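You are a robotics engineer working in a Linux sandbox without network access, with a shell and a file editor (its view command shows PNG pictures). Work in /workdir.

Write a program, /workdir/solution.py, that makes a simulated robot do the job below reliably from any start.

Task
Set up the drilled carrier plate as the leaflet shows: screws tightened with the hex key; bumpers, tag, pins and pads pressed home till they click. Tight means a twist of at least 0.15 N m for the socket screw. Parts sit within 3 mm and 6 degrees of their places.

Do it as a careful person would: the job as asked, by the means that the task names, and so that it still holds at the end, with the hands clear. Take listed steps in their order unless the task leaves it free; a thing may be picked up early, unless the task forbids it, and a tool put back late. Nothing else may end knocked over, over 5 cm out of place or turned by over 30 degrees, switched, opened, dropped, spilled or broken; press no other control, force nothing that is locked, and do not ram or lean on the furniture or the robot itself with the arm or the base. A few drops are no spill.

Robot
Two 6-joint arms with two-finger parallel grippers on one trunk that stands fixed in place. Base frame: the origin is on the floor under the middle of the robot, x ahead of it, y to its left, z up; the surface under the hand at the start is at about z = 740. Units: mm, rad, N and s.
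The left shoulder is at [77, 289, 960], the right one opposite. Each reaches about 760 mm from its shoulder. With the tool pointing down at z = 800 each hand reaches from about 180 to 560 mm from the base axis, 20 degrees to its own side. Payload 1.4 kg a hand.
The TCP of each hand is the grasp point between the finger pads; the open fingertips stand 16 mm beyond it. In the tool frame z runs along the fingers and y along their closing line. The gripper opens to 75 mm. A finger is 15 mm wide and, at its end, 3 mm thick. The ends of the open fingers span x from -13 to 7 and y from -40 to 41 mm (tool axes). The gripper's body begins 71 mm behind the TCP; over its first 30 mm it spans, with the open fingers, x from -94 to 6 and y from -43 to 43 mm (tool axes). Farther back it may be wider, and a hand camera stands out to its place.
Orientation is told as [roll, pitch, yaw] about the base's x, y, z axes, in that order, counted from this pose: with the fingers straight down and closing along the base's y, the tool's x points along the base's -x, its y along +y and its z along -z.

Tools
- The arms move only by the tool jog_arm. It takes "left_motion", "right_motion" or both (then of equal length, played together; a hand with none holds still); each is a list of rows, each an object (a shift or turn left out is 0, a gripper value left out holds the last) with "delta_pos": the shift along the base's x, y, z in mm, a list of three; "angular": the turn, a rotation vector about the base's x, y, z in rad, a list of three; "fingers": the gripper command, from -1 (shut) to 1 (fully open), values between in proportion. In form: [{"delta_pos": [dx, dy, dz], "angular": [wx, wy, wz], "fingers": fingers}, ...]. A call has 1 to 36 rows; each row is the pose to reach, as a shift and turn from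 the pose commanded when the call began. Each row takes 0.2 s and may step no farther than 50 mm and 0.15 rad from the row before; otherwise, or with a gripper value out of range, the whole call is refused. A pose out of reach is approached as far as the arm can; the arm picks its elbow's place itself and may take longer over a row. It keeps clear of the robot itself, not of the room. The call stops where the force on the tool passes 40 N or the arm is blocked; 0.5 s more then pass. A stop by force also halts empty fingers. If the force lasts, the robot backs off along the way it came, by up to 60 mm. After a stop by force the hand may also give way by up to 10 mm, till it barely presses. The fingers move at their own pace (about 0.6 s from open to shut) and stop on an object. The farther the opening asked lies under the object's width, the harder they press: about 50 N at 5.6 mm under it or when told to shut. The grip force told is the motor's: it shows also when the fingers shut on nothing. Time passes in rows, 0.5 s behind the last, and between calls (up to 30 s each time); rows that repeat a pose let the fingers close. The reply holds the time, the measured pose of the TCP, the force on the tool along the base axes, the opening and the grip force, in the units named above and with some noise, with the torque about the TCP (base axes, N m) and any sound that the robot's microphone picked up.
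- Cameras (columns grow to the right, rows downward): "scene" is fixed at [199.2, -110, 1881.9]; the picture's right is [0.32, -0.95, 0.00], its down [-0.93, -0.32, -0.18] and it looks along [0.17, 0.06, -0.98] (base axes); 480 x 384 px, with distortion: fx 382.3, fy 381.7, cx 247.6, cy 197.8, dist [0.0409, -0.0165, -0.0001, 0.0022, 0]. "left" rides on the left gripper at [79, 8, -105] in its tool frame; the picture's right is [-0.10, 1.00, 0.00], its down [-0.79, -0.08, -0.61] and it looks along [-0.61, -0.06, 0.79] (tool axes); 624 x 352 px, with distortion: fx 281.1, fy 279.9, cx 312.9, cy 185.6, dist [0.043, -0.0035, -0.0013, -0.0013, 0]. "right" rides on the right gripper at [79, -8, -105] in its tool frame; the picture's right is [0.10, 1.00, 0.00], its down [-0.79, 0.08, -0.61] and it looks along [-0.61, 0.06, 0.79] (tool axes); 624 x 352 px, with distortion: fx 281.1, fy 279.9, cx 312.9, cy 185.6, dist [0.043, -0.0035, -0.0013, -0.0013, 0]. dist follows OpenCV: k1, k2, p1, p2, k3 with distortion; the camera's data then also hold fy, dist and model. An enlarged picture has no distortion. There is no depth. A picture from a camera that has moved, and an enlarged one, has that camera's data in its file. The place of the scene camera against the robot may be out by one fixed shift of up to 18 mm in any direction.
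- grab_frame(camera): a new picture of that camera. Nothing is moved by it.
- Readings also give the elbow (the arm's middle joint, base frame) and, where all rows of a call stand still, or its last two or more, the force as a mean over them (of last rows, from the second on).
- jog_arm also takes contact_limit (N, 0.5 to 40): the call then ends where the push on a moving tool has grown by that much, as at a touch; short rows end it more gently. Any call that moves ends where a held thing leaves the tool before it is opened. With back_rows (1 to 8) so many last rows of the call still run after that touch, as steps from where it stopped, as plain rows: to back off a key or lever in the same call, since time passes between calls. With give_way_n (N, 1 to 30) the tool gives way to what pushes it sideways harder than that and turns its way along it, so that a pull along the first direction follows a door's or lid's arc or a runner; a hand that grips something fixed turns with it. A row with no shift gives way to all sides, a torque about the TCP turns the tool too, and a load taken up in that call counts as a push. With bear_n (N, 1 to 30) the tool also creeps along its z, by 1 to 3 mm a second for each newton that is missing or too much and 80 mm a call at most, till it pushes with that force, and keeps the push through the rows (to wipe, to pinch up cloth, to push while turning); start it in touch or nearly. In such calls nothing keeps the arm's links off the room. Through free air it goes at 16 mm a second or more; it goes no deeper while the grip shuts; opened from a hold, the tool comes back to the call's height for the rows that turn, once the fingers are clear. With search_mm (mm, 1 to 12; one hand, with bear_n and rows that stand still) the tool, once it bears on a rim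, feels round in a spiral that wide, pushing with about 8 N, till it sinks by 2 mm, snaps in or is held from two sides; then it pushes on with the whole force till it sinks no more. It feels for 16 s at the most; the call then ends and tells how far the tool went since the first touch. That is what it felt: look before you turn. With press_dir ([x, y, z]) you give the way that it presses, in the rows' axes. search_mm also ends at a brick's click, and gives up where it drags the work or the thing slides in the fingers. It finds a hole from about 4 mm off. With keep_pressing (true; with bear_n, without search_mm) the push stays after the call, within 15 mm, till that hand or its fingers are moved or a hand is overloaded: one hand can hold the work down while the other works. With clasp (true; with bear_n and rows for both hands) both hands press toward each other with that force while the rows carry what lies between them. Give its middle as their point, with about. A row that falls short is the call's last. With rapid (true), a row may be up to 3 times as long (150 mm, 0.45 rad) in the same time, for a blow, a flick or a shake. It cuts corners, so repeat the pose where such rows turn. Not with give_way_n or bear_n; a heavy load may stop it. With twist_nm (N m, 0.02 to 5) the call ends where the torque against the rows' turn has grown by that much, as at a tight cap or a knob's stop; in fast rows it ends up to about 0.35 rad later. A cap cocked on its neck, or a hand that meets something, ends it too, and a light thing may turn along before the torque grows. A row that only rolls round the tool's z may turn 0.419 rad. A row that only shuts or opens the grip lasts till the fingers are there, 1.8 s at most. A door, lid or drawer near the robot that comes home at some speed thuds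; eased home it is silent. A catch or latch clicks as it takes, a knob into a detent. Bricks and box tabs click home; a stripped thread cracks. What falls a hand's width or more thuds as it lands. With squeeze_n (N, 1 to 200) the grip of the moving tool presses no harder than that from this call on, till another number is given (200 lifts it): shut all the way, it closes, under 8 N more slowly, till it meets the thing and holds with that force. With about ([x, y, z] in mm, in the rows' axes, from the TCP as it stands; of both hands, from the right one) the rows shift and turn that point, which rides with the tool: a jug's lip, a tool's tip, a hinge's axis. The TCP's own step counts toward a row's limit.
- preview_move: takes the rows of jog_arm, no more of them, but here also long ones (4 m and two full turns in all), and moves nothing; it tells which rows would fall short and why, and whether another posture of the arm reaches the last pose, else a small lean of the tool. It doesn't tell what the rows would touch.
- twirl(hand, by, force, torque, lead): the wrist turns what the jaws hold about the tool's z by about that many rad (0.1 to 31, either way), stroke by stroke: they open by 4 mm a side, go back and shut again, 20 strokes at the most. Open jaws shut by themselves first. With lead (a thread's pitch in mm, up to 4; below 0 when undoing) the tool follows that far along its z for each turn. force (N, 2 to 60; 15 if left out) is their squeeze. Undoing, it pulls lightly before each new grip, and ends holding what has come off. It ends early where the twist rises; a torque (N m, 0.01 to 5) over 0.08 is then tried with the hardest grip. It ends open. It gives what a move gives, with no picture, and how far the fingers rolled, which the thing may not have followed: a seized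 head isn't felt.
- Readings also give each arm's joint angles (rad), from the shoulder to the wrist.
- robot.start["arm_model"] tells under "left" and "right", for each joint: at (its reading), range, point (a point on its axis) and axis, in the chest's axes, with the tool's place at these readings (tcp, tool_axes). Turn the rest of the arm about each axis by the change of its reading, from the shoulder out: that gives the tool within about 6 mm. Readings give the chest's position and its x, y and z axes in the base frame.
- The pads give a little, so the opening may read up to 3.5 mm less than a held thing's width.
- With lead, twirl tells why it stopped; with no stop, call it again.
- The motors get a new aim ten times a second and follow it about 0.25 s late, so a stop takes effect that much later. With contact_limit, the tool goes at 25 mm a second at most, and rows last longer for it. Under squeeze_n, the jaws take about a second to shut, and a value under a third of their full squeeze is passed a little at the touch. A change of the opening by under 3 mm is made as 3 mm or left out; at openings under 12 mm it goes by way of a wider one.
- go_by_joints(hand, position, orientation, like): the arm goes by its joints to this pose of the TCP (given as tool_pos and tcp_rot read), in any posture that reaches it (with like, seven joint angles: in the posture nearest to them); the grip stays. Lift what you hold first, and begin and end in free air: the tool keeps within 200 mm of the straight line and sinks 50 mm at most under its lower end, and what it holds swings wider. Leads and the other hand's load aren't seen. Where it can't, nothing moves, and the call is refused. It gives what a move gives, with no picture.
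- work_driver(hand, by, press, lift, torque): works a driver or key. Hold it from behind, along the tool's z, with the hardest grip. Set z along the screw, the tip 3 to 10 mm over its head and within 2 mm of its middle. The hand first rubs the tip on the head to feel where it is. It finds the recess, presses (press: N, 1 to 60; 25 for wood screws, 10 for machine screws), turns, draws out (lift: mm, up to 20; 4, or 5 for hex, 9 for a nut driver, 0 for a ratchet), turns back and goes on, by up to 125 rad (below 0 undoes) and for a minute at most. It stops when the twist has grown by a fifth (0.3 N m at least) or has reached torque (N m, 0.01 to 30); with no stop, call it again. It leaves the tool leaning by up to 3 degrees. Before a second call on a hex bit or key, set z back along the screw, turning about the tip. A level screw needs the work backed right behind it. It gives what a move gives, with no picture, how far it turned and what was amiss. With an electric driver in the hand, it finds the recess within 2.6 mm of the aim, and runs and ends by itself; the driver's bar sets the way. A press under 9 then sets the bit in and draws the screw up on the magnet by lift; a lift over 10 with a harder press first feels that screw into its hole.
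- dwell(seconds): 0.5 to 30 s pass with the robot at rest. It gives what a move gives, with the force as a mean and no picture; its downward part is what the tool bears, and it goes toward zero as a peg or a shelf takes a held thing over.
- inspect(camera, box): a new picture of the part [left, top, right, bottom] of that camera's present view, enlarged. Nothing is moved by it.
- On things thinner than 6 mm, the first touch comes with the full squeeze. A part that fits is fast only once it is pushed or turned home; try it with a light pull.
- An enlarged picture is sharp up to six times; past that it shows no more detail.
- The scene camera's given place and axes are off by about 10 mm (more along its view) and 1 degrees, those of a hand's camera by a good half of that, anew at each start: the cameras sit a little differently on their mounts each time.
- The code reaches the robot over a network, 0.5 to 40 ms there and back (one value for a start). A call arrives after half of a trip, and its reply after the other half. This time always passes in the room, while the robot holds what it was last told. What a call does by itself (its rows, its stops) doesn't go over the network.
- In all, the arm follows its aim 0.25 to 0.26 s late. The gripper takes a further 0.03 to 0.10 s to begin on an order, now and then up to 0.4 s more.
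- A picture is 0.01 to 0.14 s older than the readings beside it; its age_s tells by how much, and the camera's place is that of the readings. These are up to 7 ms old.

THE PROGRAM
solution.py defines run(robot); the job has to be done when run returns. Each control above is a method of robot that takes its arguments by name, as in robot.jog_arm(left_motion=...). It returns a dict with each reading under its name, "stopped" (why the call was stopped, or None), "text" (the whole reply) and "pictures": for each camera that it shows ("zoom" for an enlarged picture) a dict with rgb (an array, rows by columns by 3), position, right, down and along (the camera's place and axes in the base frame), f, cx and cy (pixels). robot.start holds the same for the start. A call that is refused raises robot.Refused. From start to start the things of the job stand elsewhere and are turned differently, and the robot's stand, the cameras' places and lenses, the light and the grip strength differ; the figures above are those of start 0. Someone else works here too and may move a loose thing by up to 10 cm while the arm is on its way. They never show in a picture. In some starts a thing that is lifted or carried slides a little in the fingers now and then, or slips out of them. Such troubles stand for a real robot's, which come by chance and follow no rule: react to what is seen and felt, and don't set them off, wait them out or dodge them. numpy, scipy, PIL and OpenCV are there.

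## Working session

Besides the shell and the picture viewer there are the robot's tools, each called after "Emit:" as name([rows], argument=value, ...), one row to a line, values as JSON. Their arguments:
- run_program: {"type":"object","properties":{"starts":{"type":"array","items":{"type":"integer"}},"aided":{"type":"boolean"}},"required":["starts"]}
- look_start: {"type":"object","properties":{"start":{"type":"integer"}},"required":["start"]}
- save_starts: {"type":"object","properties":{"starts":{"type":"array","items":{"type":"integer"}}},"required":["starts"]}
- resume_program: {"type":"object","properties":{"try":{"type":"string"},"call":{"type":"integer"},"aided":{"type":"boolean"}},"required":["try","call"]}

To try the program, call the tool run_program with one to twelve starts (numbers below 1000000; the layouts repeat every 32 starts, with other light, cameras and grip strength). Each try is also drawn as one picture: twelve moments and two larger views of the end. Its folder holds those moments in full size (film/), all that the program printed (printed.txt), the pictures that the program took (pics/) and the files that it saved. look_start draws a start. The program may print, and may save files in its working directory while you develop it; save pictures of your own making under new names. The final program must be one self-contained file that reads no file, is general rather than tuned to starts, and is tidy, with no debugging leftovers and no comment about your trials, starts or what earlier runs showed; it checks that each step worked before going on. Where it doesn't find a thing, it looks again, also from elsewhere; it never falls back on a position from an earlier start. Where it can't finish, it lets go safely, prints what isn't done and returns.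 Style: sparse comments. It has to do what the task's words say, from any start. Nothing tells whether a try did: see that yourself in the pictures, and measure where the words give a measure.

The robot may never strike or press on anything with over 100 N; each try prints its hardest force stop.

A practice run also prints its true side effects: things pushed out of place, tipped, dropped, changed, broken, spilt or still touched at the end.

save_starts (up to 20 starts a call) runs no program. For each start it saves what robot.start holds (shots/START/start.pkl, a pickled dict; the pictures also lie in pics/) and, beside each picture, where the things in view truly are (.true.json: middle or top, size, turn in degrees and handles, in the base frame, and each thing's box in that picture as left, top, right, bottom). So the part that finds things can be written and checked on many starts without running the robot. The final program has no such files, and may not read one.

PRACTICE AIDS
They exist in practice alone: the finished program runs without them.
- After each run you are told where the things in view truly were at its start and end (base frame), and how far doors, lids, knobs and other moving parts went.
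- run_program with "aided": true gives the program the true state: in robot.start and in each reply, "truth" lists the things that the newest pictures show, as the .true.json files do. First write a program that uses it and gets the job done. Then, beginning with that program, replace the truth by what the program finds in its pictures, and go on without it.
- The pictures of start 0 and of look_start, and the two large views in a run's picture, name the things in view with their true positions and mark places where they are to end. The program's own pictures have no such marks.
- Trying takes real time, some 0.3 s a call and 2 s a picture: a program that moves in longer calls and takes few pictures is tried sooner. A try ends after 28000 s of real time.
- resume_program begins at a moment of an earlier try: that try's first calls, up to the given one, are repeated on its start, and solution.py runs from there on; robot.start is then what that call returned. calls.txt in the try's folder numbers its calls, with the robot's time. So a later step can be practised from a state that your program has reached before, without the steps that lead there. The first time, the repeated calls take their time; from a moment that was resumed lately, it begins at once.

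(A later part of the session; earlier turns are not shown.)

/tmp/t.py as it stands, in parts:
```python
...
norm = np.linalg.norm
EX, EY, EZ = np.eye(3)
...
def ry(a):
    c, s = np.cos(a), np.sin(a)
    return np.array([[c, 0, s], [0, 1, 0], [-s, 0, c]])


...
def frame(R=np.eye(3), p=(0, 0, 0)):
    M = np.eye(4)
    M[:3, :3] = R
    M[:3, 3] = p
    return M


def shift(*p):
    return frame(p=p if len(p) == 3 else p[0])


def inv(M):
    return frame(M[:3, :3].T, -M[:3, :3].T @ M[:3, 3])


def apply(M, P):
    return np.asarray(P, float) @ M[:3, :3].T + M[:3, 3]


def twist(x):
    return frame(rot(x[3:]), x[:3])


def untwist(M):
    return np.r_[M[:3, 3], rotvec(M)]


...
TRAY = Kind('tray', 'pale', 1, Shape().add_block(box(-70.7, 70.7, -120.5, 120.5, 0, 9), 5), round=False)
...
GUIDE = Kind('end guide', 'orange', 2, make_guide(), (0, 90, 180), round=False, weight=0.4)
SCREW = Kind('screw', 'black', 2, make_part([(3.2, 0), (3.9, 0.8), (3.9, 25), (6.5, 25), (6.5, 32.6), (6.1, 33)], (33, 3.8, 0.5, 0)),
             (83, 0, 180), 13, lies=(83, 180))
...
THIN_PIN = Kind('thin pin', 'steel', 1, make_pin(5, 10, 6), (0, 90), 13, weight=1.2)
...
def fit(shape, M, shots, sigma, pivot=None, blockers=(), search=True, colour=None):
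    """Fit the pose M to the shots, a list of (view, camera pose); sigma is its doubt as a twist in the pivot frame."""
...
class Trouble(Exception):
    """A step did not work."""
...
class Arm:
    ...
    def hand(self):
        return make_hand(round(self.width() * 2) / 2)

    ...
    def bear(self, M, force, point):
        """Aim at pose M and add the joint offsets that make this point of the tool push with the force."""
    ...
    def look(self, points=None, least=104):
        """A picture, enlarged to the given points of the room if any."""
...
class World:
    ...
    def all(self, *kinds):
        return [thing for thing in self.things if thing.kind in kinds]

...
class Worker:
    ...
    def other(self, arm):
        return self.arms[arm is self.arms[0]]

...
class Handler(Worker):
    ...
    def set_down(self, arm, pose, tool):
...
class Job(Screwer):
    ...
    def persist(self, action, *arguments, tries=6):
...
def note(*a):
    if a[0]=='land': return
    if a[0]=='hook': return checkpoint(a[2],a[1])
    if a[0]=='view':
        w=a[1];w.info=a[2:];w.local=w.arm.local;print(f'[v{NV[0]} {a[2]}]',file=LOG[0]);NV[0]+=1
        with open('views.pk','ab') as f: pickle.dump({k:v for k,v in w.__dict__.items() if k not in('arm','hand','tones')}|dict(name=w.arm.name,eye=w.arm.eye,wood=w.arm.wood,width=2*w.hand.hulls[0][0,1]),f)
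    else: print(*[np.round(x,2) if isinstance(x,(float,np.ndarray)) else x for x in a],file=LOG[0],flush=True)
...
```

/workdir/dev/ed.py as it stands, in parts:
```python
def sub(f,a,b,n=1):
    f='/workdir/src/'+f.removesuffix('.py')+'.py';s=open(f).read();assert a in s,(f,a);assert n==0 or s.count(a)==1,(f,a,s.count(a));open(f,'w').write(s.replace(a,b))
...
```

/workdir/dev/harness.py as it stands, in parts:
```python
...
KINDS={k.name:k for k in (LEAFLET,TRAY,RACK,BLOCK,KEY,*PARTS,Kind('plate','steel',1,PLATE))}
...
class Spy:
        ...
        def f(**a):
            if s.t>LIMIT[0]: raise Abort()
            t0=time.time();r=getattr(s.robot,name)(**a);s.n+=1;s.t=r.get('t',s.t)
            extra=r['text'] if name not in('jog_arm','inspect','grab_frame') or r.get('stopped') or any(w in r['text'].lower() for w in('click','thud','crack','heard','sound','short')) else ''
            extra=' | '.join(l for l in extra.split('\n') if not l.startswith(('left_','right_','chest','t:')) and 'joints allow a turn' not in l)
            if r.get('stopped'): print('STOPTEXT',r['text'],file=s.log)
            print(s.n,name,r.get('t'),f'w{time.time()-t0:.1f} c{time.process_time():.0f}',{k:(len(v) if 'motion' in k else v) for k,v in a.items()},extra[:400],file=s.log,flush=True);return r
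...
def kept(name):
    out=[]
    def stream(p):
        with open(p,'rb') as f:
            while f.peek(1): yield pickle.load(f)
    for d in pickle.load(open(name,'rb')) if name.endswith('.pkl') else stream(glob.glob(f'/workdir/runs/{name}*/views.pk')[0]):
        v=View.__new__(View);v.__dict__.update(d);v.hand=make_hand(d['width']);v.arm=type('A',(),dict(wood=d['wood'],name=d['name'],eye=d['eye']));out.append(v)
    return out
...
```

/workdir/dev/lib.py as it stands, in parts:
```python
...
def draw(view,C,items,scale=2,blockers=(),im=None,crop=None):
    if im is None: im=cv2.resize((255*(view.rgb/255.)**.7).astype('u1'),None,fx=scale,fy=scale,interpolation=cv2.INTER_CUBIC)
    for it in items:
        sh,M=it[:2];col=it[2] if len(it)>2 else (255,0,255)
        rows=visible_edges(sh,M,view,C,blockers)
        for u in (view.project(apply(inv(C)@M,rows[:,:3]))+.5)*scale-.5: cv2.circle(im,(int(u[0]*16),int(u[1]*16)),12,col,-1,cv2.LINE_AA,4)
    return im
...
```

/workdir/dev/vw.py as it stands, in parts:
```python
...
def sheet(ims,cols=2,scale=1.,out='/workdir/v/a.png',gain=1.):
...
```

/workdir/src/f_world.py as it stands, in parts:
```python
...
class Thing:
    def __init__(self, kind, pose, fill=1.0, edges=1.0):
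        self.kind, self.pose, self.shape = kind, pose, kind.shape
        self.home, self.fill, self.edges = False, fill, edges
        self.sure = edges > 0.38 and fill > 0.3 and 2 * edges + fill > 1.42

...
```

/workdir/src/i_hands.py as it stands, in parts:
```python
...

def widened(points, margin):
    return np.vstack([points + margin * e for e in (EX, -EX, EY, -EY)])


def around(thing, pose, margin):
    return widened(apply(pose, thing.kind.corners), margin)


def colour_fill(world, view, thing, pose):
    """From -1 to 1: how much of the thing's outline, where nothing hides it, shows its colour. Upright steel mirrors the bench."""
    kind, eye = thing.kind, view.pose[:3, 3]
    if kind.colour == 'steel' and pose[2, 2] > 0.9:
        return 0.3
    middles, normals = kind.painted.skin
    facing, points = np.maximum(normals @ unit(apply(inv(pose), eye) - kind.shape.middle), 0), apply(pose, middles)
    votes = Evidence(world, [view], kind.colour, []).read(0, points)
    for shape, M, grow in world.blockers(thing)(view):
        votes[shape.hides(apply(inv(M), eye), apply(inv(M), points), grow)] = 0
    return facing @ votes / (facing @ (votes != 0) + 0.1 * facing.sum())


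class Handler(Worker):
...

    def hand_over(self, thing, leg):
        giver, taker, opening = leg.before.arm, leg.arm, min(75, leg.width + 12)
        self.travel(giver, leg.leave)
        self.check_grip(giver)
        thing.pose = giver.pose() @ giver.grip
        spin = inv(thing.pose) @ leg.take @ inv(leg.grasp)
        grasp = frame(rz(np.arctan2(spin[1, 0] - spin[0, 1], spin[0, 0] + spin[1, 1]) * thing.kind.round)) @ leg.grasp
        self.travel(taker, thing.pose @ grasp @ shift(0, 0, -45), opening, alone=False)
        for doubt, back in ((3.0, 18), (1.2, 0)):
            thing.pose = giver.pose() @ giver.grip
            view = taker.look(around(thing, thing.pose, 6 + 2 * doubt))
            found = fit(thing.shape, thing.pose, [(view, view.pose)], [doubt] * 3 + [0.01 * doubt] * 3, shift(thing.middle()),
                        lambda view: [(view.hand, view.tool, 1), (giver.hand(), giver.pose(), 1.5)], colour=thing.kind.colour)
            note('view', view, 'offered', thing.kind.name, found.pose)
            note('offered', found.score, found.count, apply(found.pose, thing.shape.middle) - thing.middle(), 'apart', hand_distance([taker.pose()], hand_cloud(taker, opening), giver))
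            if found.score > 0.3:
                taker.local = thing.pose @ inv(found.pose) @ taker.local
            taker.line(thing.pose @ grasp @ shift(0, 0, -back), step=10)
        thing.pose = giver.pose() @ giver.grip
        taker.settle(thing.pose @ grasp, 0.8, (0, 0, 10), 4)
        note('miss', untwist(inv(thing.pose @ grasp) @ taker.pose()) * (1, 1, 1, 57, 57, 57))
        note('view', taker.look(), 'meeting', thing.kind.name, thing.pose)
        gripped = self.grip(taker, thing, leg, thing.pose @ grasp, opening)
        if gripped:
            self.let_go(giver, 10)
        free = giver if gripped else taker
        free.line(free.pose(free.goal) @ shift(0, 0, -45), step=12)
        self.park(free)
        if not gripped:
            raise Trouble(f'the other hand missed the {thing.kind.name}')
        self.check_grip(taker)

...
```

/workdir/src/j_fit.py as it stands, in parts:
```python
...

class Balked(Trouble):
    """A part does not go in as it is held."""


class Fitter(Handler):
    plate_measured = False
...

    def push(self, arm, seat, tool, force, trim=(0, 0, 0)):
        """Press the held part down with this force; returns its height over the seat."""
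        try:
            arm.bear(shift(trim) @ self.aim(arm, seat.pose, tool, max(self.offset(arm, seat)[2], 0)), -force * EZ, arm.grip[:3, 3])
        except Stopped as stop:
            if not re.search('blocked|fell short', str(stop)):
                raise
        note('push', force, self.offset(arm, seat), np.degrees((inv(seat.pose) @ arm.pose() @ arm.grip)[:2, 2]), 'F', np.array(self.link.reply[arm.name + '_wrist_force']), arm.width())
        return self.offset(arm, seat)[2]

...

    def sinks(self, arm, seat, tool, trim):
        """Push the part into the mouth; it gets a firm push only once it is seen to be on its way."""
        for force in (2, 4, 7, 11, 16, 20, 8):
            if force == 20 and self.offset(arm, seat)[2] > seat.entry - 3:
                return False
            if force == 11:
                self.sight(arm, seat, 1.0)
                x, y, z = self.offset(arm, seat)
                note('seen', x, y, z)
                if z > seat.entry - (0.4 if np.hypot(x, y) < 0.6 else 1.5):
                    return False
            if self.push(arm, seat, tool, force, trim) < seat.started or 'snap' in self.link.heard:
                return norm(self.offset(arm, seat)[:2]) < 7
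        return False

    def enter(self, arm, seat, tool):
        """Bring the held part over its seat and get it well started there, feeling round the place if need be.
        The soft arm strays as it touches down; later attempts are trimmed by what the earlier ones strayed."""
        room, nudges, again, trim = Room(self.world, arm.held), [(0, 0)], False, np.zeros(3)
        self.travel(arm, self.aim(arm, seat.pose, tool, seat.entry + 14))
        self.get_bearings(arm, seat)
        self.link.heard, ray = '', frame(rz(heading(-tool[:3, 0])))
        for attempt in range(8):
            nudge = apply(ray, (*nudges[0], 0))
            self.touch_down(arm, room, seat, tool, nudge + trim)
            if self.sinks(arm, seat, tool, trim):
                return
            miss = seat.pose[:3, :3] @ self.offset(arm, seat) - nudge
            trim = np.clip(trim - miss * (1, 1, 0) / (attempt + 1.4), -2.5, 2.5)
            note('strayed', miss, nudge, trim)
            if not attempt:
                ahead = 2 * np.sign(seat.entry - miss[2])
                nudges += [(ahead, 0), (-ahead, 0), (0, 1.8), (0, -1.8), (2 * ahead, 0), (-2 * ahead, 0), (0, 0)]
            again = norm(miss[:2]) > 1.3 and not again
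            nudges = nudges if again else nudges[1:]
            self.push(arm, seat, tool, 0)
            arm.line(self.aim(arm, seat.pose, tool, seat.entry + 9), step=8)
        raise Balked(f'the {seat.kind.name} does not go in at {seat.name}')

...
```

```bash
cd /workdir/dev; export OMP_NUM_THREADS=1 OPENBLAS_NUM_THREADS=1; cat > sw.py <<'E'
from harness import *
np.set_printoptions(precision=2,suppress=True)
ims=[]
for run,idx in (('033_start182',(32,33,36,44)),('030_start135',(72,48,28,60)),('030_start152',(108,120)),('030_start133',(44,)),('031_start178',(28,))):
    vs=kept(run)
    for i in idx:
        v=vs[i];kind=KINDS[v.info[1]];h=next(w for w in vs[i::-1] if w.info[0] in('held','tip'))
        pose=v.info[2];grip=inv(h.tool)@h.info[2];G=pose@inv(grip);pivot=G@shift(0,0,10)
        bl=lambda view:[(view.hand,view.tool,1),(h.hand,G,1.5)]
        t0=time.time()
        fits=[fit(kind.shape,pivot@frame(ry(a))@inv(pivot)@pose,[(v,v.pose)],[3,3,3,.03,.08,.03],pivot,bl,colour=kind.colour) for a in np.linspace(-1.05,1.05,15)]
        best=max(fits,key=lambda f:f.score*min(1,f.count/40))
        print(run,i,' '.join(f'{f.score:.2f}/{f.count}' for f in fits),'\n   ',round(best.score,2),untwist(inv(pivot)@best.pose@inv(pose)@pivot)*(1,1,1,57,57,57),round(time.time()-t0,1))
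        im=np.ascontiguousarray((255*(v.rgb/255.)**.6).astype('u1'));ims.append(draw(v,v.pose,[(kind.shape,best.pose)],1,[(v.hand,v.tool,.5)],im=im))
sheet(ims,4,.5)
E
python sw.py
```

```text
033_start182 32 0.09/9 0.07/10 0.30/88 0.29/75 0.27/78 0.28/72 0.23/67 0.20/74 0.15/91 0.26/81 0.25/80 0.65/61 0.62/61 0.49/60 0.47/60 
    0.65 [-3.46 -2.34  1.57 -0.18 31.01 -0.78] 0.6
033_start182 33 0.00/0 0.00/0 0.26/42 0.21/57 0.25/70 0.26/70 0.22/65 0.23/74 0.19/90 0.31/68 0.30/69 0.64/45 0.60/41 0.58/33 0.53/30 
    0.64 [-3.26 -1.79  1.89 -0.07 31.81 -0.36] 0.4
033_start182 36 0.00/0 0.14/4 0.26/47 0.25/49 0.25/80 0.24/77 0.22/70 0.22/75 0.19/90 0.10/96 0.26/81 0.65/62 0.64/60 0.56/59 0.44/62 
    0.65 [-4.11 -2.02  2.2  -0.06 31.8  -0.32] 0.5
033_start182 44 0.06/7 0.22/34 0.25/57 0.25/84 0.25/76 0.25/74 0.19/57 0.17/74 0.18/89 0.30/78 0.27/82 0.65/62 0.62/61 0.47/59 0.47/61 
    0.65 [-3.86 -2.19  2.4  -0.14 30.85 -0.47] 0.5
030_start135 72 0.10/65 0.11/66 0.10/83 0.12/74 0.14/86 0.13/89 0.29/85 0.24/85 0.23/91 0.24/91 0.22/101 0.24/99 0.20/79 0.18/82 0.18/86 
    0.29 [ 2.21 -3.63 -2.67 -0.08 -9.2   0.31] 0.5
030_start135 48 0.18/59 0.19/59 0.13/85 0.14/70 0.15/87 0.17/89 0.43/92 0.40/91 0.31/95 0.19/99 0.21/86 0.23/56 0.30/57 0.32/18 0.38/22 
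    0.43 [ 0.54  0.49  0.4  -0.95  4.03  1.63] 0.5
030_start135 28 0.34/29 0.28/57 0.23/44 0.24/63 0.24/92 0.26/102 0.28/103 0.38/92 0.33/88 0.30/101 0.37/75 0.30/74 0.28/74 0.11/59 0.06/55 
    0.38 [ 0.27 -0.51 -0.74  0.11  0.66 -1.26] 0.5
030_start135 60 0.15/63 0.16/63 0.15/62 0.16/71 0.19/74 0.16/85 0.27/83 0.45/81 0.32/90 0.15/91 0.20/86 0.15/75 0.26/60 0.25/44 0.27/47 
    0.45 [-1.59  0.14 -0.93 -1.02  0.79  1.54] 0.5
030_start152 108 0.58/143 0.51/141 0.46/141 0.28/195 0.23/272 0.30/92 0.25/326 0.39/325 0.42/317 0.56/235 0.61/234 0.62/232 0.63/230 0.62/227 0.61/224 
    0.63 [ 3.38 -0.55  0.11  0.43 40.05 -0.99] 1.0
030_start152 120 0.00/0 0.00/0 0.00/0 0.00/0 0.00/0 0.00/0 0.00/0 0.00/0 0.00/0 0.00/0 0.00/0 0.00/0 0.00/0 0.00/0 0.00/0 
    0.0 [  0.    -0.    -0.     0.   -59.85  -0.  ] 0.1
030_start133 44 0.24/91 0.26/95 0.17/97 0.30/76 0.37/76 0.40/89 0.43/82 0.43/79 0.39/75 0.35/78 0.33/72 0.29/67 0.22/89 0.22/55 0.31/54 
    0.43 [ 2.18 -0.11  0.54 -0.3  -6.67 -0.56] 0.4
031_start178 28 0.12/70 0.13/67 0.12/66 0.12/71 0.14/72 0.16/76 0.27/81 0.39/83 0.37/84 0.17/79 0.21/76 0.21/75 0.21/68 0.27/76 0.26/77 
    0.39 [ 1.22 -0.33  0.36  0.04 -0.13 -0.1 ] 0.5
```

View /workdir/v/a.png

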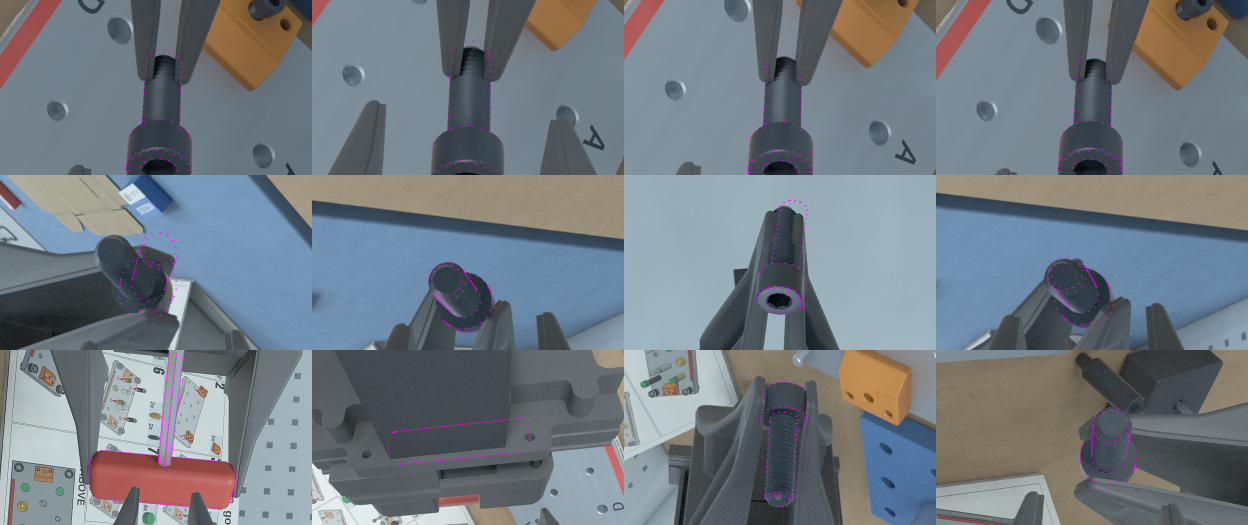

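```bash
cd /workdir/dev; export OMP_NUM_THREADS=1 OPENBLAS_NUM_THREADS=1; cat > e34.py <<'E'
from ed import *
sub('j_fit','''class Balked(Trouble):
    """A part does not go in as it is held."""


''','')
sub('i_hands','''def widened(points, margin):''','''class Balked(Trouble):
    """A thing cannot be used as it is held."""


def widened(points, margin):''')
sub('f_world','''        self.home, self.fill, self.edges = False, fill, edges
''','''        self.home, self.missed, self.fill, self.edges = False, False, fill, edges
''')
sub('i_hands','''    def hand_over(self, thing, leg):
''','''    def has_swung(self, giver, taker):
        """Look from the other hand whether the offered thing has swung in the giver's fingers, and correct its grip if so."""
        thing, pivot = giver.held, giver.pose() @ shift(0, 0, 10)
        view = taker.look(around(thing, thing.pose, 25))
        found = max((fit(thing.shape, pivot @ frame(ry(a)) @ inv(pivot) @ thing.pose, [(view, view.pose)], [3, 3, 3, 0.03, 0.08, 0.03],
                         pivot, both_hands(giver), colour=thing.kind.colour) for a in np.linspace(-1.05, 1.05, 15)),
                    key=lambda found: found.score * min(1, found.count / 40))
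        change = untwist(inv(pivot) @ found.pose @ inv(thing.pose) @ pivot)
        note('swing', found.score, found.count, change * (1, 1, 1, 57, 57, 57))
        swung = found.score > 0.5 and found.count > 35 and abs(change[4]) > 0.2
        if swung:
            giver.grip = shift(0, 0, 10) @ twist(change * (1, 0, 1, 0, 1, 0)) @ shift(0, 0, -10) @ giver.grip
        return swung

    def hand_over(self, thing, leg):
''')
sub('i_hands','''lambda view: [(view.hand, view.tool, 1), (giver.hand(), giver.pose(), 1.5)], colour''','''both_hands(giver), colour''')
sub('i_hands','''def colour_fill(world, view, thing, pose):''','''def both_hands(other):
    return lambda view: [(view.hand, view.tool, 1), (other.hand(), other.pose(), 1.5)]


def colour_fill(world, view, thing, pose):''')
sub('i_hands','''            if found.score > 0.3:
                taker.local''','''            if back and found.score < 0.35 and self.has_swung(giver, taker):
                raise Trouble(f'the {thing.kind.name} has turned in the fingers')
            if found.score > 0.3:
                taker.local''')
sub('i_hands','''            raise Trouble(f'the other hand missed the {thing.kind.name}')''','''            thing.missed = not thing.missed
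            raise (Trouble if thing.missed else Balked)(f'the other hand missed the {thing.kind.name}')''')
sub('j_fit','''self.sinks(arm, seat, tool, trim)''','''self.sinks(arm, seat, tool, nudge + trim)''')
sub('j_fit','''def sinks(self, arm, seat, tool, trim):''','''def sinks(self, arm, seat, tool, nudge):''')
sub('j_fit','''force, trim) < seat.started''','''force, nudge) < seat.started''')
sub('j_fit','''force, trim=(0, 0, 0)):''','''force, nudge=(0, 0, 0)):''')
sub('j_fit','''arm.bear(shift(trim) @''','''arm.bear(shift(nudge) @''')
E
python e34.py; cat ../src/k_screws.py
```

```text
# ---------------------------------------------------------------- the screws

PITCH, SCREW_TRAVEL, SOCKET_DEPTH, TIGHT = 1.25, 6.5, 4.0, 0.3


def widest_turn(arm, room, pivot, grasp, cloud):
    """The first and last angle of the longest clockwise turn about the pivot's z that the arm can make with this grasp."""
    tools = pivot @ spins(72) @ grasp
    good = (arm.slack(tools) > 0.12) & (arm.slack(shift(0, 0, 20) @ tools) > 0.04)
    good[good] = room.lack(tools[good], cloud) <= 0
    runs = [np.argmin(np.r_[np.roll(good[::-1], i + 1), False]) for i in range(72)]
    first = int(np.argmax(runs))
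    return first * np.pi / 36, (first - runs[first] + 1) * np.pi / 36


def head_grasp(lean):
    """A grasp of a screw's head that keeps the fingers above its underside."""
    R = ry(-lean) @ DOWN
    return frame(R, (-6.25 * max(0, 1 - lean / 0.7), 0, 27.3) - R @ (6, 0, 16))


def turning(arm, pivot, grasp, first, last, sink=0.0):
    """Joint angles that turn the hand about the pivot's z, sinking by so much."""
    return [arm.solve(pivot @ frame(rz(first + s * (last - first)), (0, 0, -s * sink)) @ grasp)
            for s in np.linspace(0, 1, int(abs(last - first) / 0.1) + 2)[1:]]


def key_grasp(lean):
    """A grasp of the key's handle by its ends; a leaning hand holds it deeper, which keeps the tip in view."""
    R = ry(-lean) @ DOWN
    return frame(R, (KEY_LENGTH - 11 - 21 * lean ** 2) * EZ - R @ (-1.5, 0, 7.5))


def key_tool(arm, seat, turn, place):
    return seat.pose @ frame(rz(turn), place) @ inv(arm.grip)


def lookout(arm, room, seat, turn):
    """The tool pose with the key short of its seat and beside it, from where the camera sees both, and how good that is."""
    over, options = key_tool(arm, seat, turn, (seat.entry + 13) * EZ), []
    back = rz(heading((over @ arm.eye - seat.pose)[:3, 3]))
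    for short, aside in itertools.product((12, 22, 32, 0), (11, -11)):
        M = shift(back @ (short, aside, 0)) @ over
        _, down, along = apply(inv(M @ arm.eye) @ seat.pose, seat.entry * EZ)
        worth = min(arm.slack(M), 0.15) + min(down / along + 0.56, 0) - 0.02 * max(0, room.lack(M[None], hand_cloud(arm, arm.span, True))[0])
        options.append((M, worth - 0.0005 * abs(short - 12)))
    return max(options, key=lambda option: option[1])


def corner_angle(view, top):
    """The angle, about the middle of this head's top, of a corner of its socket: the dark reaches farthest out there."""
    ring = np.c_[np.cos(np.arange(120) * np.pi / 60), np.sin(np.arange(120) * np.pi / 60), np.zeros(120)]
    points = np.linspace(2.95, 3.45, 6)[:, None, None] * ring - 0.3 * EZ
    light = np.log(view.sample(view.project(apply(inv(view.pose) @ top, points))).mean((0, 2)) + 8)
    return -np.angle(-np.fft.rfft(light)[6]) / 6


def socket(screw_seat):
    x, y, z = screw_seat.local[:3, 3]
    return Seat(screw_seat.world, f'the {screw_seat.name} screw', KEY, x, y, z + SCREW.height - SOCKET_DEPTH, SOCKET_DEPTH, under=screw_seat)


class Screwer(Fitter):
    def screw_height(self, arm, seat, doubt):
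        """Look how high the screw stands over the place where its thread takes."""
        screw = seat.thing
        views = [arm.look() for _ in range(int(doubt > 1))] + [arm.look(around(seat.under.thing, seat.under.pose, 3 + doubt))]
        self.align(arm, seat, views, doubt)
        found = fit(screw.shape, screw.pose, [(views[-1], views[-1].pose)], [0.2, 0.2, doubt, 0.004, 0.004, 1e-3], screw.pose @ shift(0, 0, 29),
                    self.world.blockers(screw), colour='black')
        note('view', views[-1], 'screw', 'screw', found.pose)
        note('screw', found.score, found.count, apply(inv(seat.pose) @ found.pose, (0, 0, 29)) - (0, 0, 29))
        if found.score < 0.3:
            raise Trouble(f'the {seat.name} screw is not seen in its hole')
        return apply(inv(seat.pose), found.pose[:3, 3])[2]

    def stroke(self, arm, screw, grasp, first, span):
        """Pinch the head lightly, turn it, let go and turn back."""
        pivot, sink = screw.pose, span * PITCH / (2 * np.pi)
        arm.line(pivot @ frame(rz(first)) @ grasp, step=8)
        arm.settle(pivot @ frame(rz(first)) @ grasp, 1.4, (0, 0, 14), 2)
        note('at head', apply(inv(pivot) @ arm.pose() @ inv(grasp), (0, 0, 30)) - (0, 0, 30))
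        arm.fingers(0, 6)
        note('pinched', arm.width(), self.link.reply[arm.name + '_finger_force'])
        with contextlib.suppress(Stopped):
            arm.follow(turning(arm, pivot, grasp, first, first - span, sink), learn=0, press=1.0, turn=0.14)
        note('turned', apply(inv(pivot) @ arm.pose() @ inv(grasp), (0, 0, 30)) - (0, 0, 30), arm.width())
        arm.follow([arm.goal], learn=0, width=27)
        reached = first - span + wrap(heading((inv(pivot) @ arm.pose() @ inv(grasp))[:3, 0]) - first + span)
        arm.follow(turning(arm, shift(0, 0, 1.5) @ pivot, grasp, reached, first), turn=0.14)

    def run_down(self, seat):
        """Spin the screw in by hand until a last quarter turn is left for the key."""
        screw, room, options = seat.thing, Room(self.world, seat.thing), []
        for arm, lean in itertools.product(self.arms, np.radians([5, 15, 25, 35, 45])):
            first, last = widest_turn(arm, room, seat.pose @ shift(0, 0, -SCREW_TRAVEL), head_grasp(lean), hand_cloud(arm, 27, stroke=14))
            options.append((min(first - last, 3.4) - 0.5 * lean, arm, head_grasp(lean), first, last))
        _, arm, grasp, first, last = max(options, key=lambda option: option[0])
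        span = min(first - last, 3.4)
        first = (first + last + span) / 2
        note('run down', arm.name, np.degrees([angle(grasp[:3, 2], -EZ), first, span]))
        if span < 0.5:
            raise Trouble(f'there is no room to turn the {seat.name} screw')
        self.travel(arm, shift(0, 0, 14) @ screw.pose @ frame(rz(first)) @ grasp, 27)
        self.screw_height(arm, seat, 2.5)
        arm.line(shift(0, 0, 3) @ screw.pose @ frame(rz(first)) @ grasp, step=8)
        start = self.screw_height(arm, seat, 1.0)
        bias = start if abs(start) < 0.9 else 0
        gaps, patience = [SCREW_TRAVEL + start - bias], int(9 / span) + 2
        while gaps[-1] > 0.35 and (len(gaps) < patience or gaps[-patience] - gaps[-1] > 0.3):
            self.stroke(arm, screw, grasp, first, min(span, 2 * np.pi * (gaps[-1] - 0.2) / PITCH))
            gaps.append(SCREW_TRAVEL + self.screw_height(arm, seat, 1.0) - bias)
            screw.pose = seat.pose @ shift(0, 0, gaps[-1] - SCREW_TRAVEL)
        self.rise(arm)
        note('gaps', np.array(gaps))
        if gaps[-1] > 1.3:
            raise Trouble(f'the {seat.name} screw does not run in')
        seat.local = inv(seat.root) @ screw.pose

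    def take_key(self, key, seats):
        """Draw the key from its block, in the grasp that leaves most room to turn it on the screws."""
        room, options = Room(self.world, key), []
        for arm, lean, flip in itertools.product(self.arms, np.radians([10, 18, 26, 33, 39, 45, 49, 53]), spins(2)):
            grasp = key_grasp(lean)
            take = key.pose @ flip @ grasp
            cost = pose_costs(arm, room, take[None, None], np.array([72]), 3)[0, 0] + reach_cost(arm, shift(0, 0, 12) @ take)
            if np.isfinite(cost):
                spans = [np.subtract(*widest_turn(arm, room, socket(seat).pose, grasp, hand_cloud(arm, 72))) for seat in seats]
                cost += 5 * (arm.slack(shift(0, 0, 50) @ shift(8 * unit(key.pose[:3, 3] - arm.base)) @ take) < 0.05)
                options.append((min(*spans, 1.8) + 3 * min(*spans, 1.3) - 0.2 * cost - lean - 4.5 * max(0, lean - 0.7), Leg(arm, grasp, 72, cost, take)))
        if not options:
            raise Trouble('the hex key is out of reach')
        leg = max(options, key=lambda option: option[0])[1]
        note('key', leg.arm.name, np.degrees(angle(leg.take[:3, 2], -EZ)))
        self.pick(key, leg)
        key.home = False
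        self.rise(leg.arm)

    def turn_back(self, key, stand):
        """Turn a key that has spun in its block as far back as the arm can."""
        room, options, spun = Room(self.world, key), [], heading((inv(stand.root @ stand.upright) @ key.pose)[:3, 0])
        if abs(np.cos(spun)) > 0.9:
            return
        for leg, goal in itertools.product(pickups(self.arms, room, KEY, key.pose), (wrap(-spun), wrap(np.pi - spun))):
            turns = np.linspace(0, goal, 16)
            tools = np.array([key.pose @ frame(rz(turn)) @ leg.grasp for turn in turns])
            good = np.isfinite(pose_costs(leg.arm, room, tools[None], np.array([leg.width]), 9)[0])
            turn = turns[max(0, np.argmin(np.r_[good, False]) - 1)]
            options.append((abs(goal - turn) + 0.6 * abs(goal) + 0.1 * leg.cost + 0.5 * (leg.width != 16) + 9 * (abs(turn) < 0.3), leg, turn))
        _, leg, turn = min(options, key=lambda option: option[0])
        note('turn back', np.degrees([spun, turn]), leg.width)
        self.take_hold(key, leg)
        leg.arm.follow(turning(leg.arm, key.pose, leg.grasp, 0, turn), learn=0, turn=0.1)
        key.pose = key.pose @ frame(rz(turn))
        self.let_go(leg.arm)
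        self.rise(leg.arm, 30)
        self.examine(leg.arm, key, 4.0)

    def socket_angle(self, arm, seat):
        screw = seat.under
        view = arm.look(apply(screw.pose, box(-9, 9, -9, 9, 25, 33)))
        found = fit(SCREW.shape, screw.pose, [(view, view.pose)], [0.4, 0.4, 0.4, 1e-3, 1e-3, 1e-3], screw.pose @ shift(0, 0, 29),
                    self.world.blockers(screw.thing, arm.held), colour='black')
        note('view', view, 'socket', 'screw', found.pose)
        note('socket', found.score, np.degrees(corner_angle(view, found.pose @ shift(0, 0, SCREW.height))) % 60)
        return corner_angle(view, found.pose @ shift(0, 0, SCREW.height))

    def land_key(self, arm, seat, turn, aim, depth):
        """Set the tip down, always coming from the same side so that the joints' play tells alike."""
        up, aside = aim + (seat.entry + 4.5) * EZ, 4 * np.cross(EZ, unit(apply(inv(seat.pose), arm.base)))
        lifted = self.offset(arm, seat) * (1, 1, 0) + up * EZ
        arm.follow([arm.solve(key_tool(arm, seat, turn, place)) for place in (lifted, up + aside, up)], learn=0, step=5, rest=2)
        note('hover', self.offset(arm, seat), aim)
        arm.line(key_tool(arm, seat, turn, aim + (seat.entry - depth) * EZ), learn=0, step=3)
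        note('touch', self.offset(arm, seat))

    def wiggle_key(self, arm, seat, turn, aim, wiggle):
        path = [arm.solve(key_tool(arm, seat, turn + step * wiggle, aim + (seat.entry - 1.5) * EZ)) for step in (0, 0.5, 1, -0.5, -1, 0)]
        arm.follow([q for i, q in enumerate(path) if i % 5 == 0 or joint_slack(q) > 0.02], learn=0, press=3, turn=0.08, step=6, rest=2)
        note('wiggled', self.offset(arm, seat))

    def sight_line(self, arm, seat):
        return unit(self.offset(arm, seat) - (inv(seat.pose) @ arm.pose() @ arm.eye)[:3, 3])

    def sight_tip(self, arm, seat):
        """Look at the tip while it rests on top: as its height is known, one picture tells exactly where it is."""
        seen, ray = self.sight(arm, seat, 1.0), self.sight_line(arm, seat)
        slide = ray * np.clip(seat.entry - self.offset(arm, seat)[2], -4, 4) / ray[2]
        arm.grip = shift((inv(arm.pose()) @ seat.pose)[:3, :3] @ slide) @ arm.grip
        note('peck', self.offset(arm, seat), 'slide', slide)
        return seen

    def find_socket(self, arm, seat, turn, spread, wiggle):
        """Get the key's tip into the screw's socket, after a first landing on its rim."""
        goals = [3.5 * EY, 0 * EY, 0 * EY] + [spread * rz(2.1 * i + i // 3) @ EX for i in range(6)]
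        goals, lead = [rz(heading(self.sight_line(arm, seat))) @ goal for goal in goals], np.zeros(3)
        for attempt in range(8):
            self.land_key(arm, seat, turn, goals[0] + lead, 1.5)
            self.wiggle_key(arm, seat, turn, goals[0] + lead, wiggle)
            place = self.offset(arm, seat)
            if seat.entry - place[2] > (2.2 if attempt else 3.5) and norm(place[:2]) < 4:
                return True
            lead = lead - 0.8 * np.clip(place - goals[0], -3, 3) * (1, 1, 0)
            if self.sight_tip(arm, seat) and attempt and norm(self.offset(arm, seat)[:2]) < 0.65:
                return True
            if not attempt or norm((self.offset(arm, seat) - goals[0])[:2]) < 0.6 * spread:
                goals = goals[1:]
        return False

    def find_hole(self, arm, stand):
        """Get the key's tip into the block, each time after a gentle landing beside the hole."""
        facing, lead = rz(heading(self.sight_line(arm, stand))), np.zeros(3)
        for goal in ((-1, 0, 0), (-3, 0, 0), (1, 0, 0), (-1.5, 1.5, 0), (-1.5, -1.5, 0)):
            self.land_key(arm, stand, 0, facing @ (0, 8, 0) + lead, 3.5)
            lead = lead - 0.8 * np.clip(self.offset(arm, stand) - facing @ (0, 8, 0), -3, 3) * (1, 1, 0)
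            self.sight_tip(arm, stand)
            self.land_key(arm, stand, 0, facing @ goal + lead, 3.5)
            arm.line(key_tool(arm, stand, 0, facing @ goal + lead + (stand.entry - 12) * EZ), learn=0, step=4, rest=2)
            note('plunged', self.offset(arm, stand), facing @ goal)
            if self.offset(arm, stand)[2] < stand.entry - 4:
                return True
        return False

    def twist_on(self, arm):
        return self.link.reply[arm.name + '_torque'][2]

    def move_key(self, arm, seat, turn, place, press):
        """Turn the key about its shaft to this angle, with its tip going to this place."""
        start = inv(seat.pose) @ arm.pose(arm.goal) @ arm.grip
        start[:3, 3] = self.offset(arm, seat)
        path = [arm.solve(seat.pose @ between(start, frame(rz(turn), place), s) @ inv(arm.grip)) for s in (1 / 3, 2 / 3, 1)]
        arm.follow(path, learn=0, press=press, turn=0.1, rest=2)
        note('turn', np.degrees(turn), self.offset(arm, seat), np.array(place), np.array(self.link.reply[arm.name + '_torque']), np.array(self.link.reply[arm.name + '_wrist_force']), self.link.heard)

    def turn_key(self, arm, seat, turn, last):
        """Turn the key till the screw is tight or the arm can go no farther; a tip that rests in the socket's mouth drops in on the way.
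        Returns the angle reached, whether the key went in, and whether the screw is tight."""
        firm, engaged = 0, False
        for _ in range(40):
            place, torque = self.offset(arm, seat), self.twist_on(arm)
            if norm(place[:2]) > 4.5 or not -4.5 < place[2] < seat.entry + (-1.2 if engaged else 1.5):
                break
            firm, engaged = (firm + 1) * (torque > TIGHT - 0.03 * (firm > 0)), engaged or place[2] < seat.entry - 2.2
            step = np.clip((TIGHT + 0.08 - torque) / 1.3, 0.02, min(0.26 if engaged else 0.17, max(turn - last, 0.05)))
            if firm > 1 or turn <= last - 0.04 * (torque > 0.18) or arm.slack(key_tool(arm, seat, turn - step, place)) < 0.02:
                break
            turn -= step
            self.move_key(arm, seat, turn, place * (0.8, 0.8, 1), 4)
        return turn, engaged, firm > 1

    def draw_key(self, arm, seat, turn):
        """Ease the key back till it is slack in the socket, and lift it out; returns the angle it is left at."""
        for count, pull in enumerate((0, 1, 2, 2, 3, 3, 4, 4, 5, 6, 7, 8, 10, 12)):
            place = self.offset(arm, seat)
            if place[2] > seat.entry + 1.5:
                break
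            turn += np.clip(self.twist_on(arm) / 4, -0.03, 0.06) + 0.02 * (-1) ** count * (count > 2)
            self.move_key(arm, seat, turn, place * (0.8, 0.8, 1) + 2.5 * EZ, -pull)
        arm.line(key_tool(arm, seat, turn, (seat.entry + 14) * EZ), step=6, learn=0)
        note('out', self.offset(arm, seat))
        return turn

    def tighten(self, arm, screw_seat):
        """Set the key in the screw and turn it, setting it again as often as needed, till the twist is high enough."""
        seat, room, misses = socket(screw_seat), Room(self.world, arm.held), 0
        first, last = widest_turn(arm, room, seat.pose, inv(arm.grip), hand_cloud(arm, 72))
        first = min(first, (first + last) / 2 + 1.3) + 0.04
        note('tighten', np.degrees([first, last]))
        watch = max(np.linspace(first, last, 9), key=lambda turn: lookout(arm, room, seat, turn)[1])
        self.travel(arm, lookout(arm, room, seat, watch)[0])
        for _ in range(10):
            self.get_bearings(arm, seat)
            turn, engaged = first - (first - self.socket_angle(arm, seat)) % (np.pi / 3), False
            arm.line(key_tool(arm, seat, turn, (seat.entry + 9) * EZ))
            if abs(turn - watch) > 0.3:
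                self.sight(arm, seat, 1.5)
            if self.find_socket(arm, seat, turn, 0.9 + 0.2 * misses, min(0.1 + 0.08 * misses, 0.3)):
                turn, engaged, screw_seat.tight = self.turn_key(arm, seat, turn, last)
            turn, misses = self.draw_key(arm, seat, turn), misses + (not engaged)
            if screw_seat.tight:
                self.sight(arm, seat, 2.0)
                return
            if misses > 3:
                break
            if abs(turn - watch) > 2:
                arm.line(key_tool(arm, seat, (turn + watch) / 2, (seat.entry + 14) * EZ))
            arm.line(lookout(arm, room, seat, watch)[0])
        raise Trouble(f'the key does not get {seat.name} tight')

    def stand_key(self, arm, stand):
        """Lower the key into its block and let it go."""
        if not stand.adapt(arm):
            raise Balked('the key block cannot be reached with this hold')
        self.travel(arm, lookout(arm, Room(self.world, arm.held), stand, 0)[0])
        self.get_bearings(arm, stand)
        stand.adapt(arm)
        arm.line(key_tool(arm, stand, 0, (stand.entry + 9) * EZ))
        if not self.find_hole(arm, stand):
            arm.line(key_tool(arm, stand, 0, (stand.entry + 14) * EZ), step=6, learn=0)
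            raise Astray('the hex key does not find the hole in its block')
        place = self.offset(arm, stand) * (0.7, 0.7, 0)
        for press in (0, 1, 2):
            arm.line(key_tool(arm, stand, 0.05 * (-1) ** press * press, place), step=6, learn=0, press=press)
            note('lowered', self.offset(arm, stand))
            if self.offset(arm, stand)[2] < 5:
                break
        if self.offset(arm, stand)[2] > 24:
            raise Trouble('the hex key does not go down into its block')
        key = arm.held
        key.pose, key.home = shift(0, 0, -self.offset(arm, stand)[2]) @ arm.pose() @ arm.grip, True
        self.let_go(arm)
        self.rise(arm, 30)
        self.examine(arm, key, 4.0)
```

```bash
cd /workdir/dev; export OMP_NUM_THREADS=1 OPENBLAS_NUM_THREADS=1; python build.py dev /tmp/t.py; cat >> /tmp/t.py <<'E'
def work(self):
    n=int(os.getcwd().split('start')[-1].split('_')[0])
    if n==214:
        pin=self.world.all(THIN_PIN)[0];tray=self.world.all(TRAY)[0]
        pin.pose=tray.pose@shift(23,113,10)@frame(ry(np.pi/2))@shift(-THIN_PIN.shape.middle);pin.sure=True
    for step,kinds in ((self.steps[3],[THIN_PIN]*(n==214)),(self.steps[0],[GUIDE]),(self.steps[1],[SCREW])):
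        for kind in kinds:
            seats=[seat for seat in step if seat.kind is kind]
            while seats:
                if not self.persist(self.fit_one,seats): seats.remove(next((seat for seat in seats if seat.thing),seats[0]))
                seats=[seat for seat in seats if not seat.done]
Job.work=work
old_pick=Handler.pick;DONE=[]
def pick(self,thing,leg):
    old_pick(self,thing,leg)
    if thing.kind is SCREW and leg.width<9 and not DONE and 'start214' not in os.getcwd():
        DONE.append(1);print('spoiled');leg.arm.grip=shift(0,0,10)@frame(ry(-0.55))@shift(0,0,-10)@leg.arm.grip
        cg=self.check_grip;self.check_grip=lambda arm:self.__dict__.pop('check_grip');global SKIP;SKIP=1
SKIP=0
old_follow=Job.follow_route
def follow(self,thing,legs):
    for leg in legs:
        if leg.aloft: self.hand_over(thing,leg)
        elif leg.take is not None:
            if leg.before: self.set_down(leg.before.arm, leg.leave @ inv(leg.before.grasp), leg.leave)
            self.pick(thing,leg)
        global SKIP
        if SKIP: SKIP=0;continue
        axis=np.outer((0,thing.kind.height),EZ)
        if norm(apply(leg.arm.grip,axis)-apply(inv(leg.grasp),axis),axis=1).max()>3+0.03*thing.kind.height: return False
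    return True
Handler.pick=pick;Job.follow_route=follow
E
cp /tmp/t.py /workdir/solution.py; python build.py final /tmp/final.py; awk 'length>140{print NR": "$0}' /tmp/final.py | sed 's/:  */: /'
```

```text
/tmp/t.py 3019 lines
long lines Counter({130: 51, 140: 18, 150: 10, 160: 2, 180: 1})
/tmp/final.py 2914 lines
399: LEAFLET = Kind('leaflet', 'pale', 1, Shape().add_block([(x, y, z) for y in (-212, 212) for x, z in ((-90, 0), (90, 0), (48, 258))], 8), round=False)
401: TRAY_RIM = [box(-75, 75, *span, 0, 12.5) for span in ((-126, -115), (115, 126))] + [box(*span, -126, 126, 0, 12.5) for span in ((-75, -64), (64, 75))]
1136: for shape, pose, top in [(PLATE, self.plate, PLATE_TOP)] + [(thing.shape, thing.pose, TABLE + thing.kind.height - (thing.kind is TRAY))
1201: guess = Guess(kind, chosen, *evidence.search(kind, found[2] + (0, 0, 0, flip, 0), (3, 3, 0, 0.1 * turn, 0), chosen, 4, 30))
1265: best = fit(kind.shape, pose, [(views[i], views[i].pose) for i in chosen], doubt * np.array([1.5, 1.5, 0.5, lean, lean, 1e-3]),
1270: found.append(Thing(kind, pose, max(gain[0] / (area[0] + 1), 0.35 * (kind.colour == 'steel')), best.score * (best.count > 40)))
1275: return any(np.mean(other.shape.distance(apply(inv(other.pose), points)) < -1.5) > 0.15 * thing.sure or norm(other.middle() - thing.middle()) < 10
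1302: if thing.kind in self.missing() and thing.fill > 0.1 and 3 * thing.edges + thing.fill > 1.1 and not haunted and not self.clashes(thing):
1397: costs += 3 * ((norm((tools - M)[..., :3, 3], axis=-1) < 15) & (abs(tools[..., :3, 1] @ M[:3, 1]) > 0.85) & (tools[..., :3, 2] @ M[:3, 2] > 0.9))
1439: for height, lean, depth in itertools.product(heights, np.radians([*range(-180, 180, 15), 38, 50, 55]), (10, 13, 15.5) if kind is SCREW else (10, 13) if kind is KEY else (10,)):
1449: found.append(Leg(None, grasp, width, 3 * end_on + 0.12 * max(0, 14 - touch) * kind.round + 0.015 * abs(height - kind.shape.middle[2]) +
1496: along = along * {THIN_PIN: 10, THICK_PIN: 10, TAG: 4}.get(kind, 0.4 * kind.height) + {SCREW: 21, TAG: 16.5, THIN_PIN: 38, THICK_PIN: 38}.get(kind, kind.height / 2)
1548: costs = cost + 2 * lean + np.where(hook, 0.05 * beyond, 8) + np.maximum(reach_cost(arm, tools), reach_cost(arm, shift(move) @ tools))
1633: found.append(Leg(taker, grasp, option.width, cost + option.cost + 3 + 3 * (option.width > 66), pose @ grasp, given[g], pose @ given[g].grasp, True))
1645: least = min(least, make_hand(a.width + 9 - spare).distance(apply(M, sparse_cloud(arm, b.width + spare)) * arm.mirror * (1, -1, 1)).min())
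1899: cost = far / 150 - 2 * side[2] - 1.5 * min([0.6] + [angle(side, old) for old in sides]) + 0.25 * abs(arm.rough(M) - arm.goal).max()
2098: [0.01, 0.01, 0.01, 0.012, 0.025, 0.01], handle, colour='bright') for step in range(-int(doubt ** 2), int(doubt ** 2) + 1)), key=merit)
2208: lambda view: [b for b in others(view) if b[1] is not seat.root] + [(shape, view.tool @ M, 0.8) for shape, M in hidden])
2400: worth = min(arm.slack(M), 0.15) + min(down / along + 0.56, 0) - 0.02 * max(0, room.lack(M[None], hand_cloud(arm, arm.span, True))[0])
2415: return Seat(screw_seat.world, f'the {screw_seat.name} screw', KEY, x, y, z + SCREW.height - SOCKET_DEPTH, SOCKET_DEPTH, under=screw_seat)
2424: found = fit(screw.shape, screw.pose, [(views[-1], views[-1].pose)], [0.2, 0.2, doubt, 0.004, 0.004, 1e-3], screw.pose @ shift(0, 0, 29),
2478: options.append((min(*spans, 1.8) + 3 * min(*spans, 1.3) - 0.2 * cost - lean - 4.5 * max(0, lean - 0.7), Leg(arm, grasp, 72, cost, take)))
2496: options.append((abs(goal - turn) + 0.6 * abs(goal) + 0.1 * leg.cost + 0.5 * (leg.width != 16) + 9 * (abs(turn) < 0.3), leg, turn))
2679: if len(world.missing()) > self.unfound or not all(thing.sure for thing in self.loose(KEY, *PARTS) if norm(thing.middle() - spot) < 160):
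2704: for spot in [world.plate[:3, 3]] * 3 + [block.middle() for block in world.all(BLOCK) if self.holder() and self.holder().held.kind is KEY] * 2:
2795: gaps = {thing: thing.shape.distance(apply(inv(thing.pose) @ pose, kind.cloud)).min() for thing in self.loose(*PARTS) if thing.kind is not kind}
2818: thing, route = next(((thing, route) for thing in things for route in [plan_route(self.world, self.arms, thing, seats)] if route), (None, None))
2909: undone = [f'{seat.kind.name} at {seat.name}' for seat in itertools.chain(*self.steps) if not seat.done or seat.kind is SCREW and not seat.tight]
```

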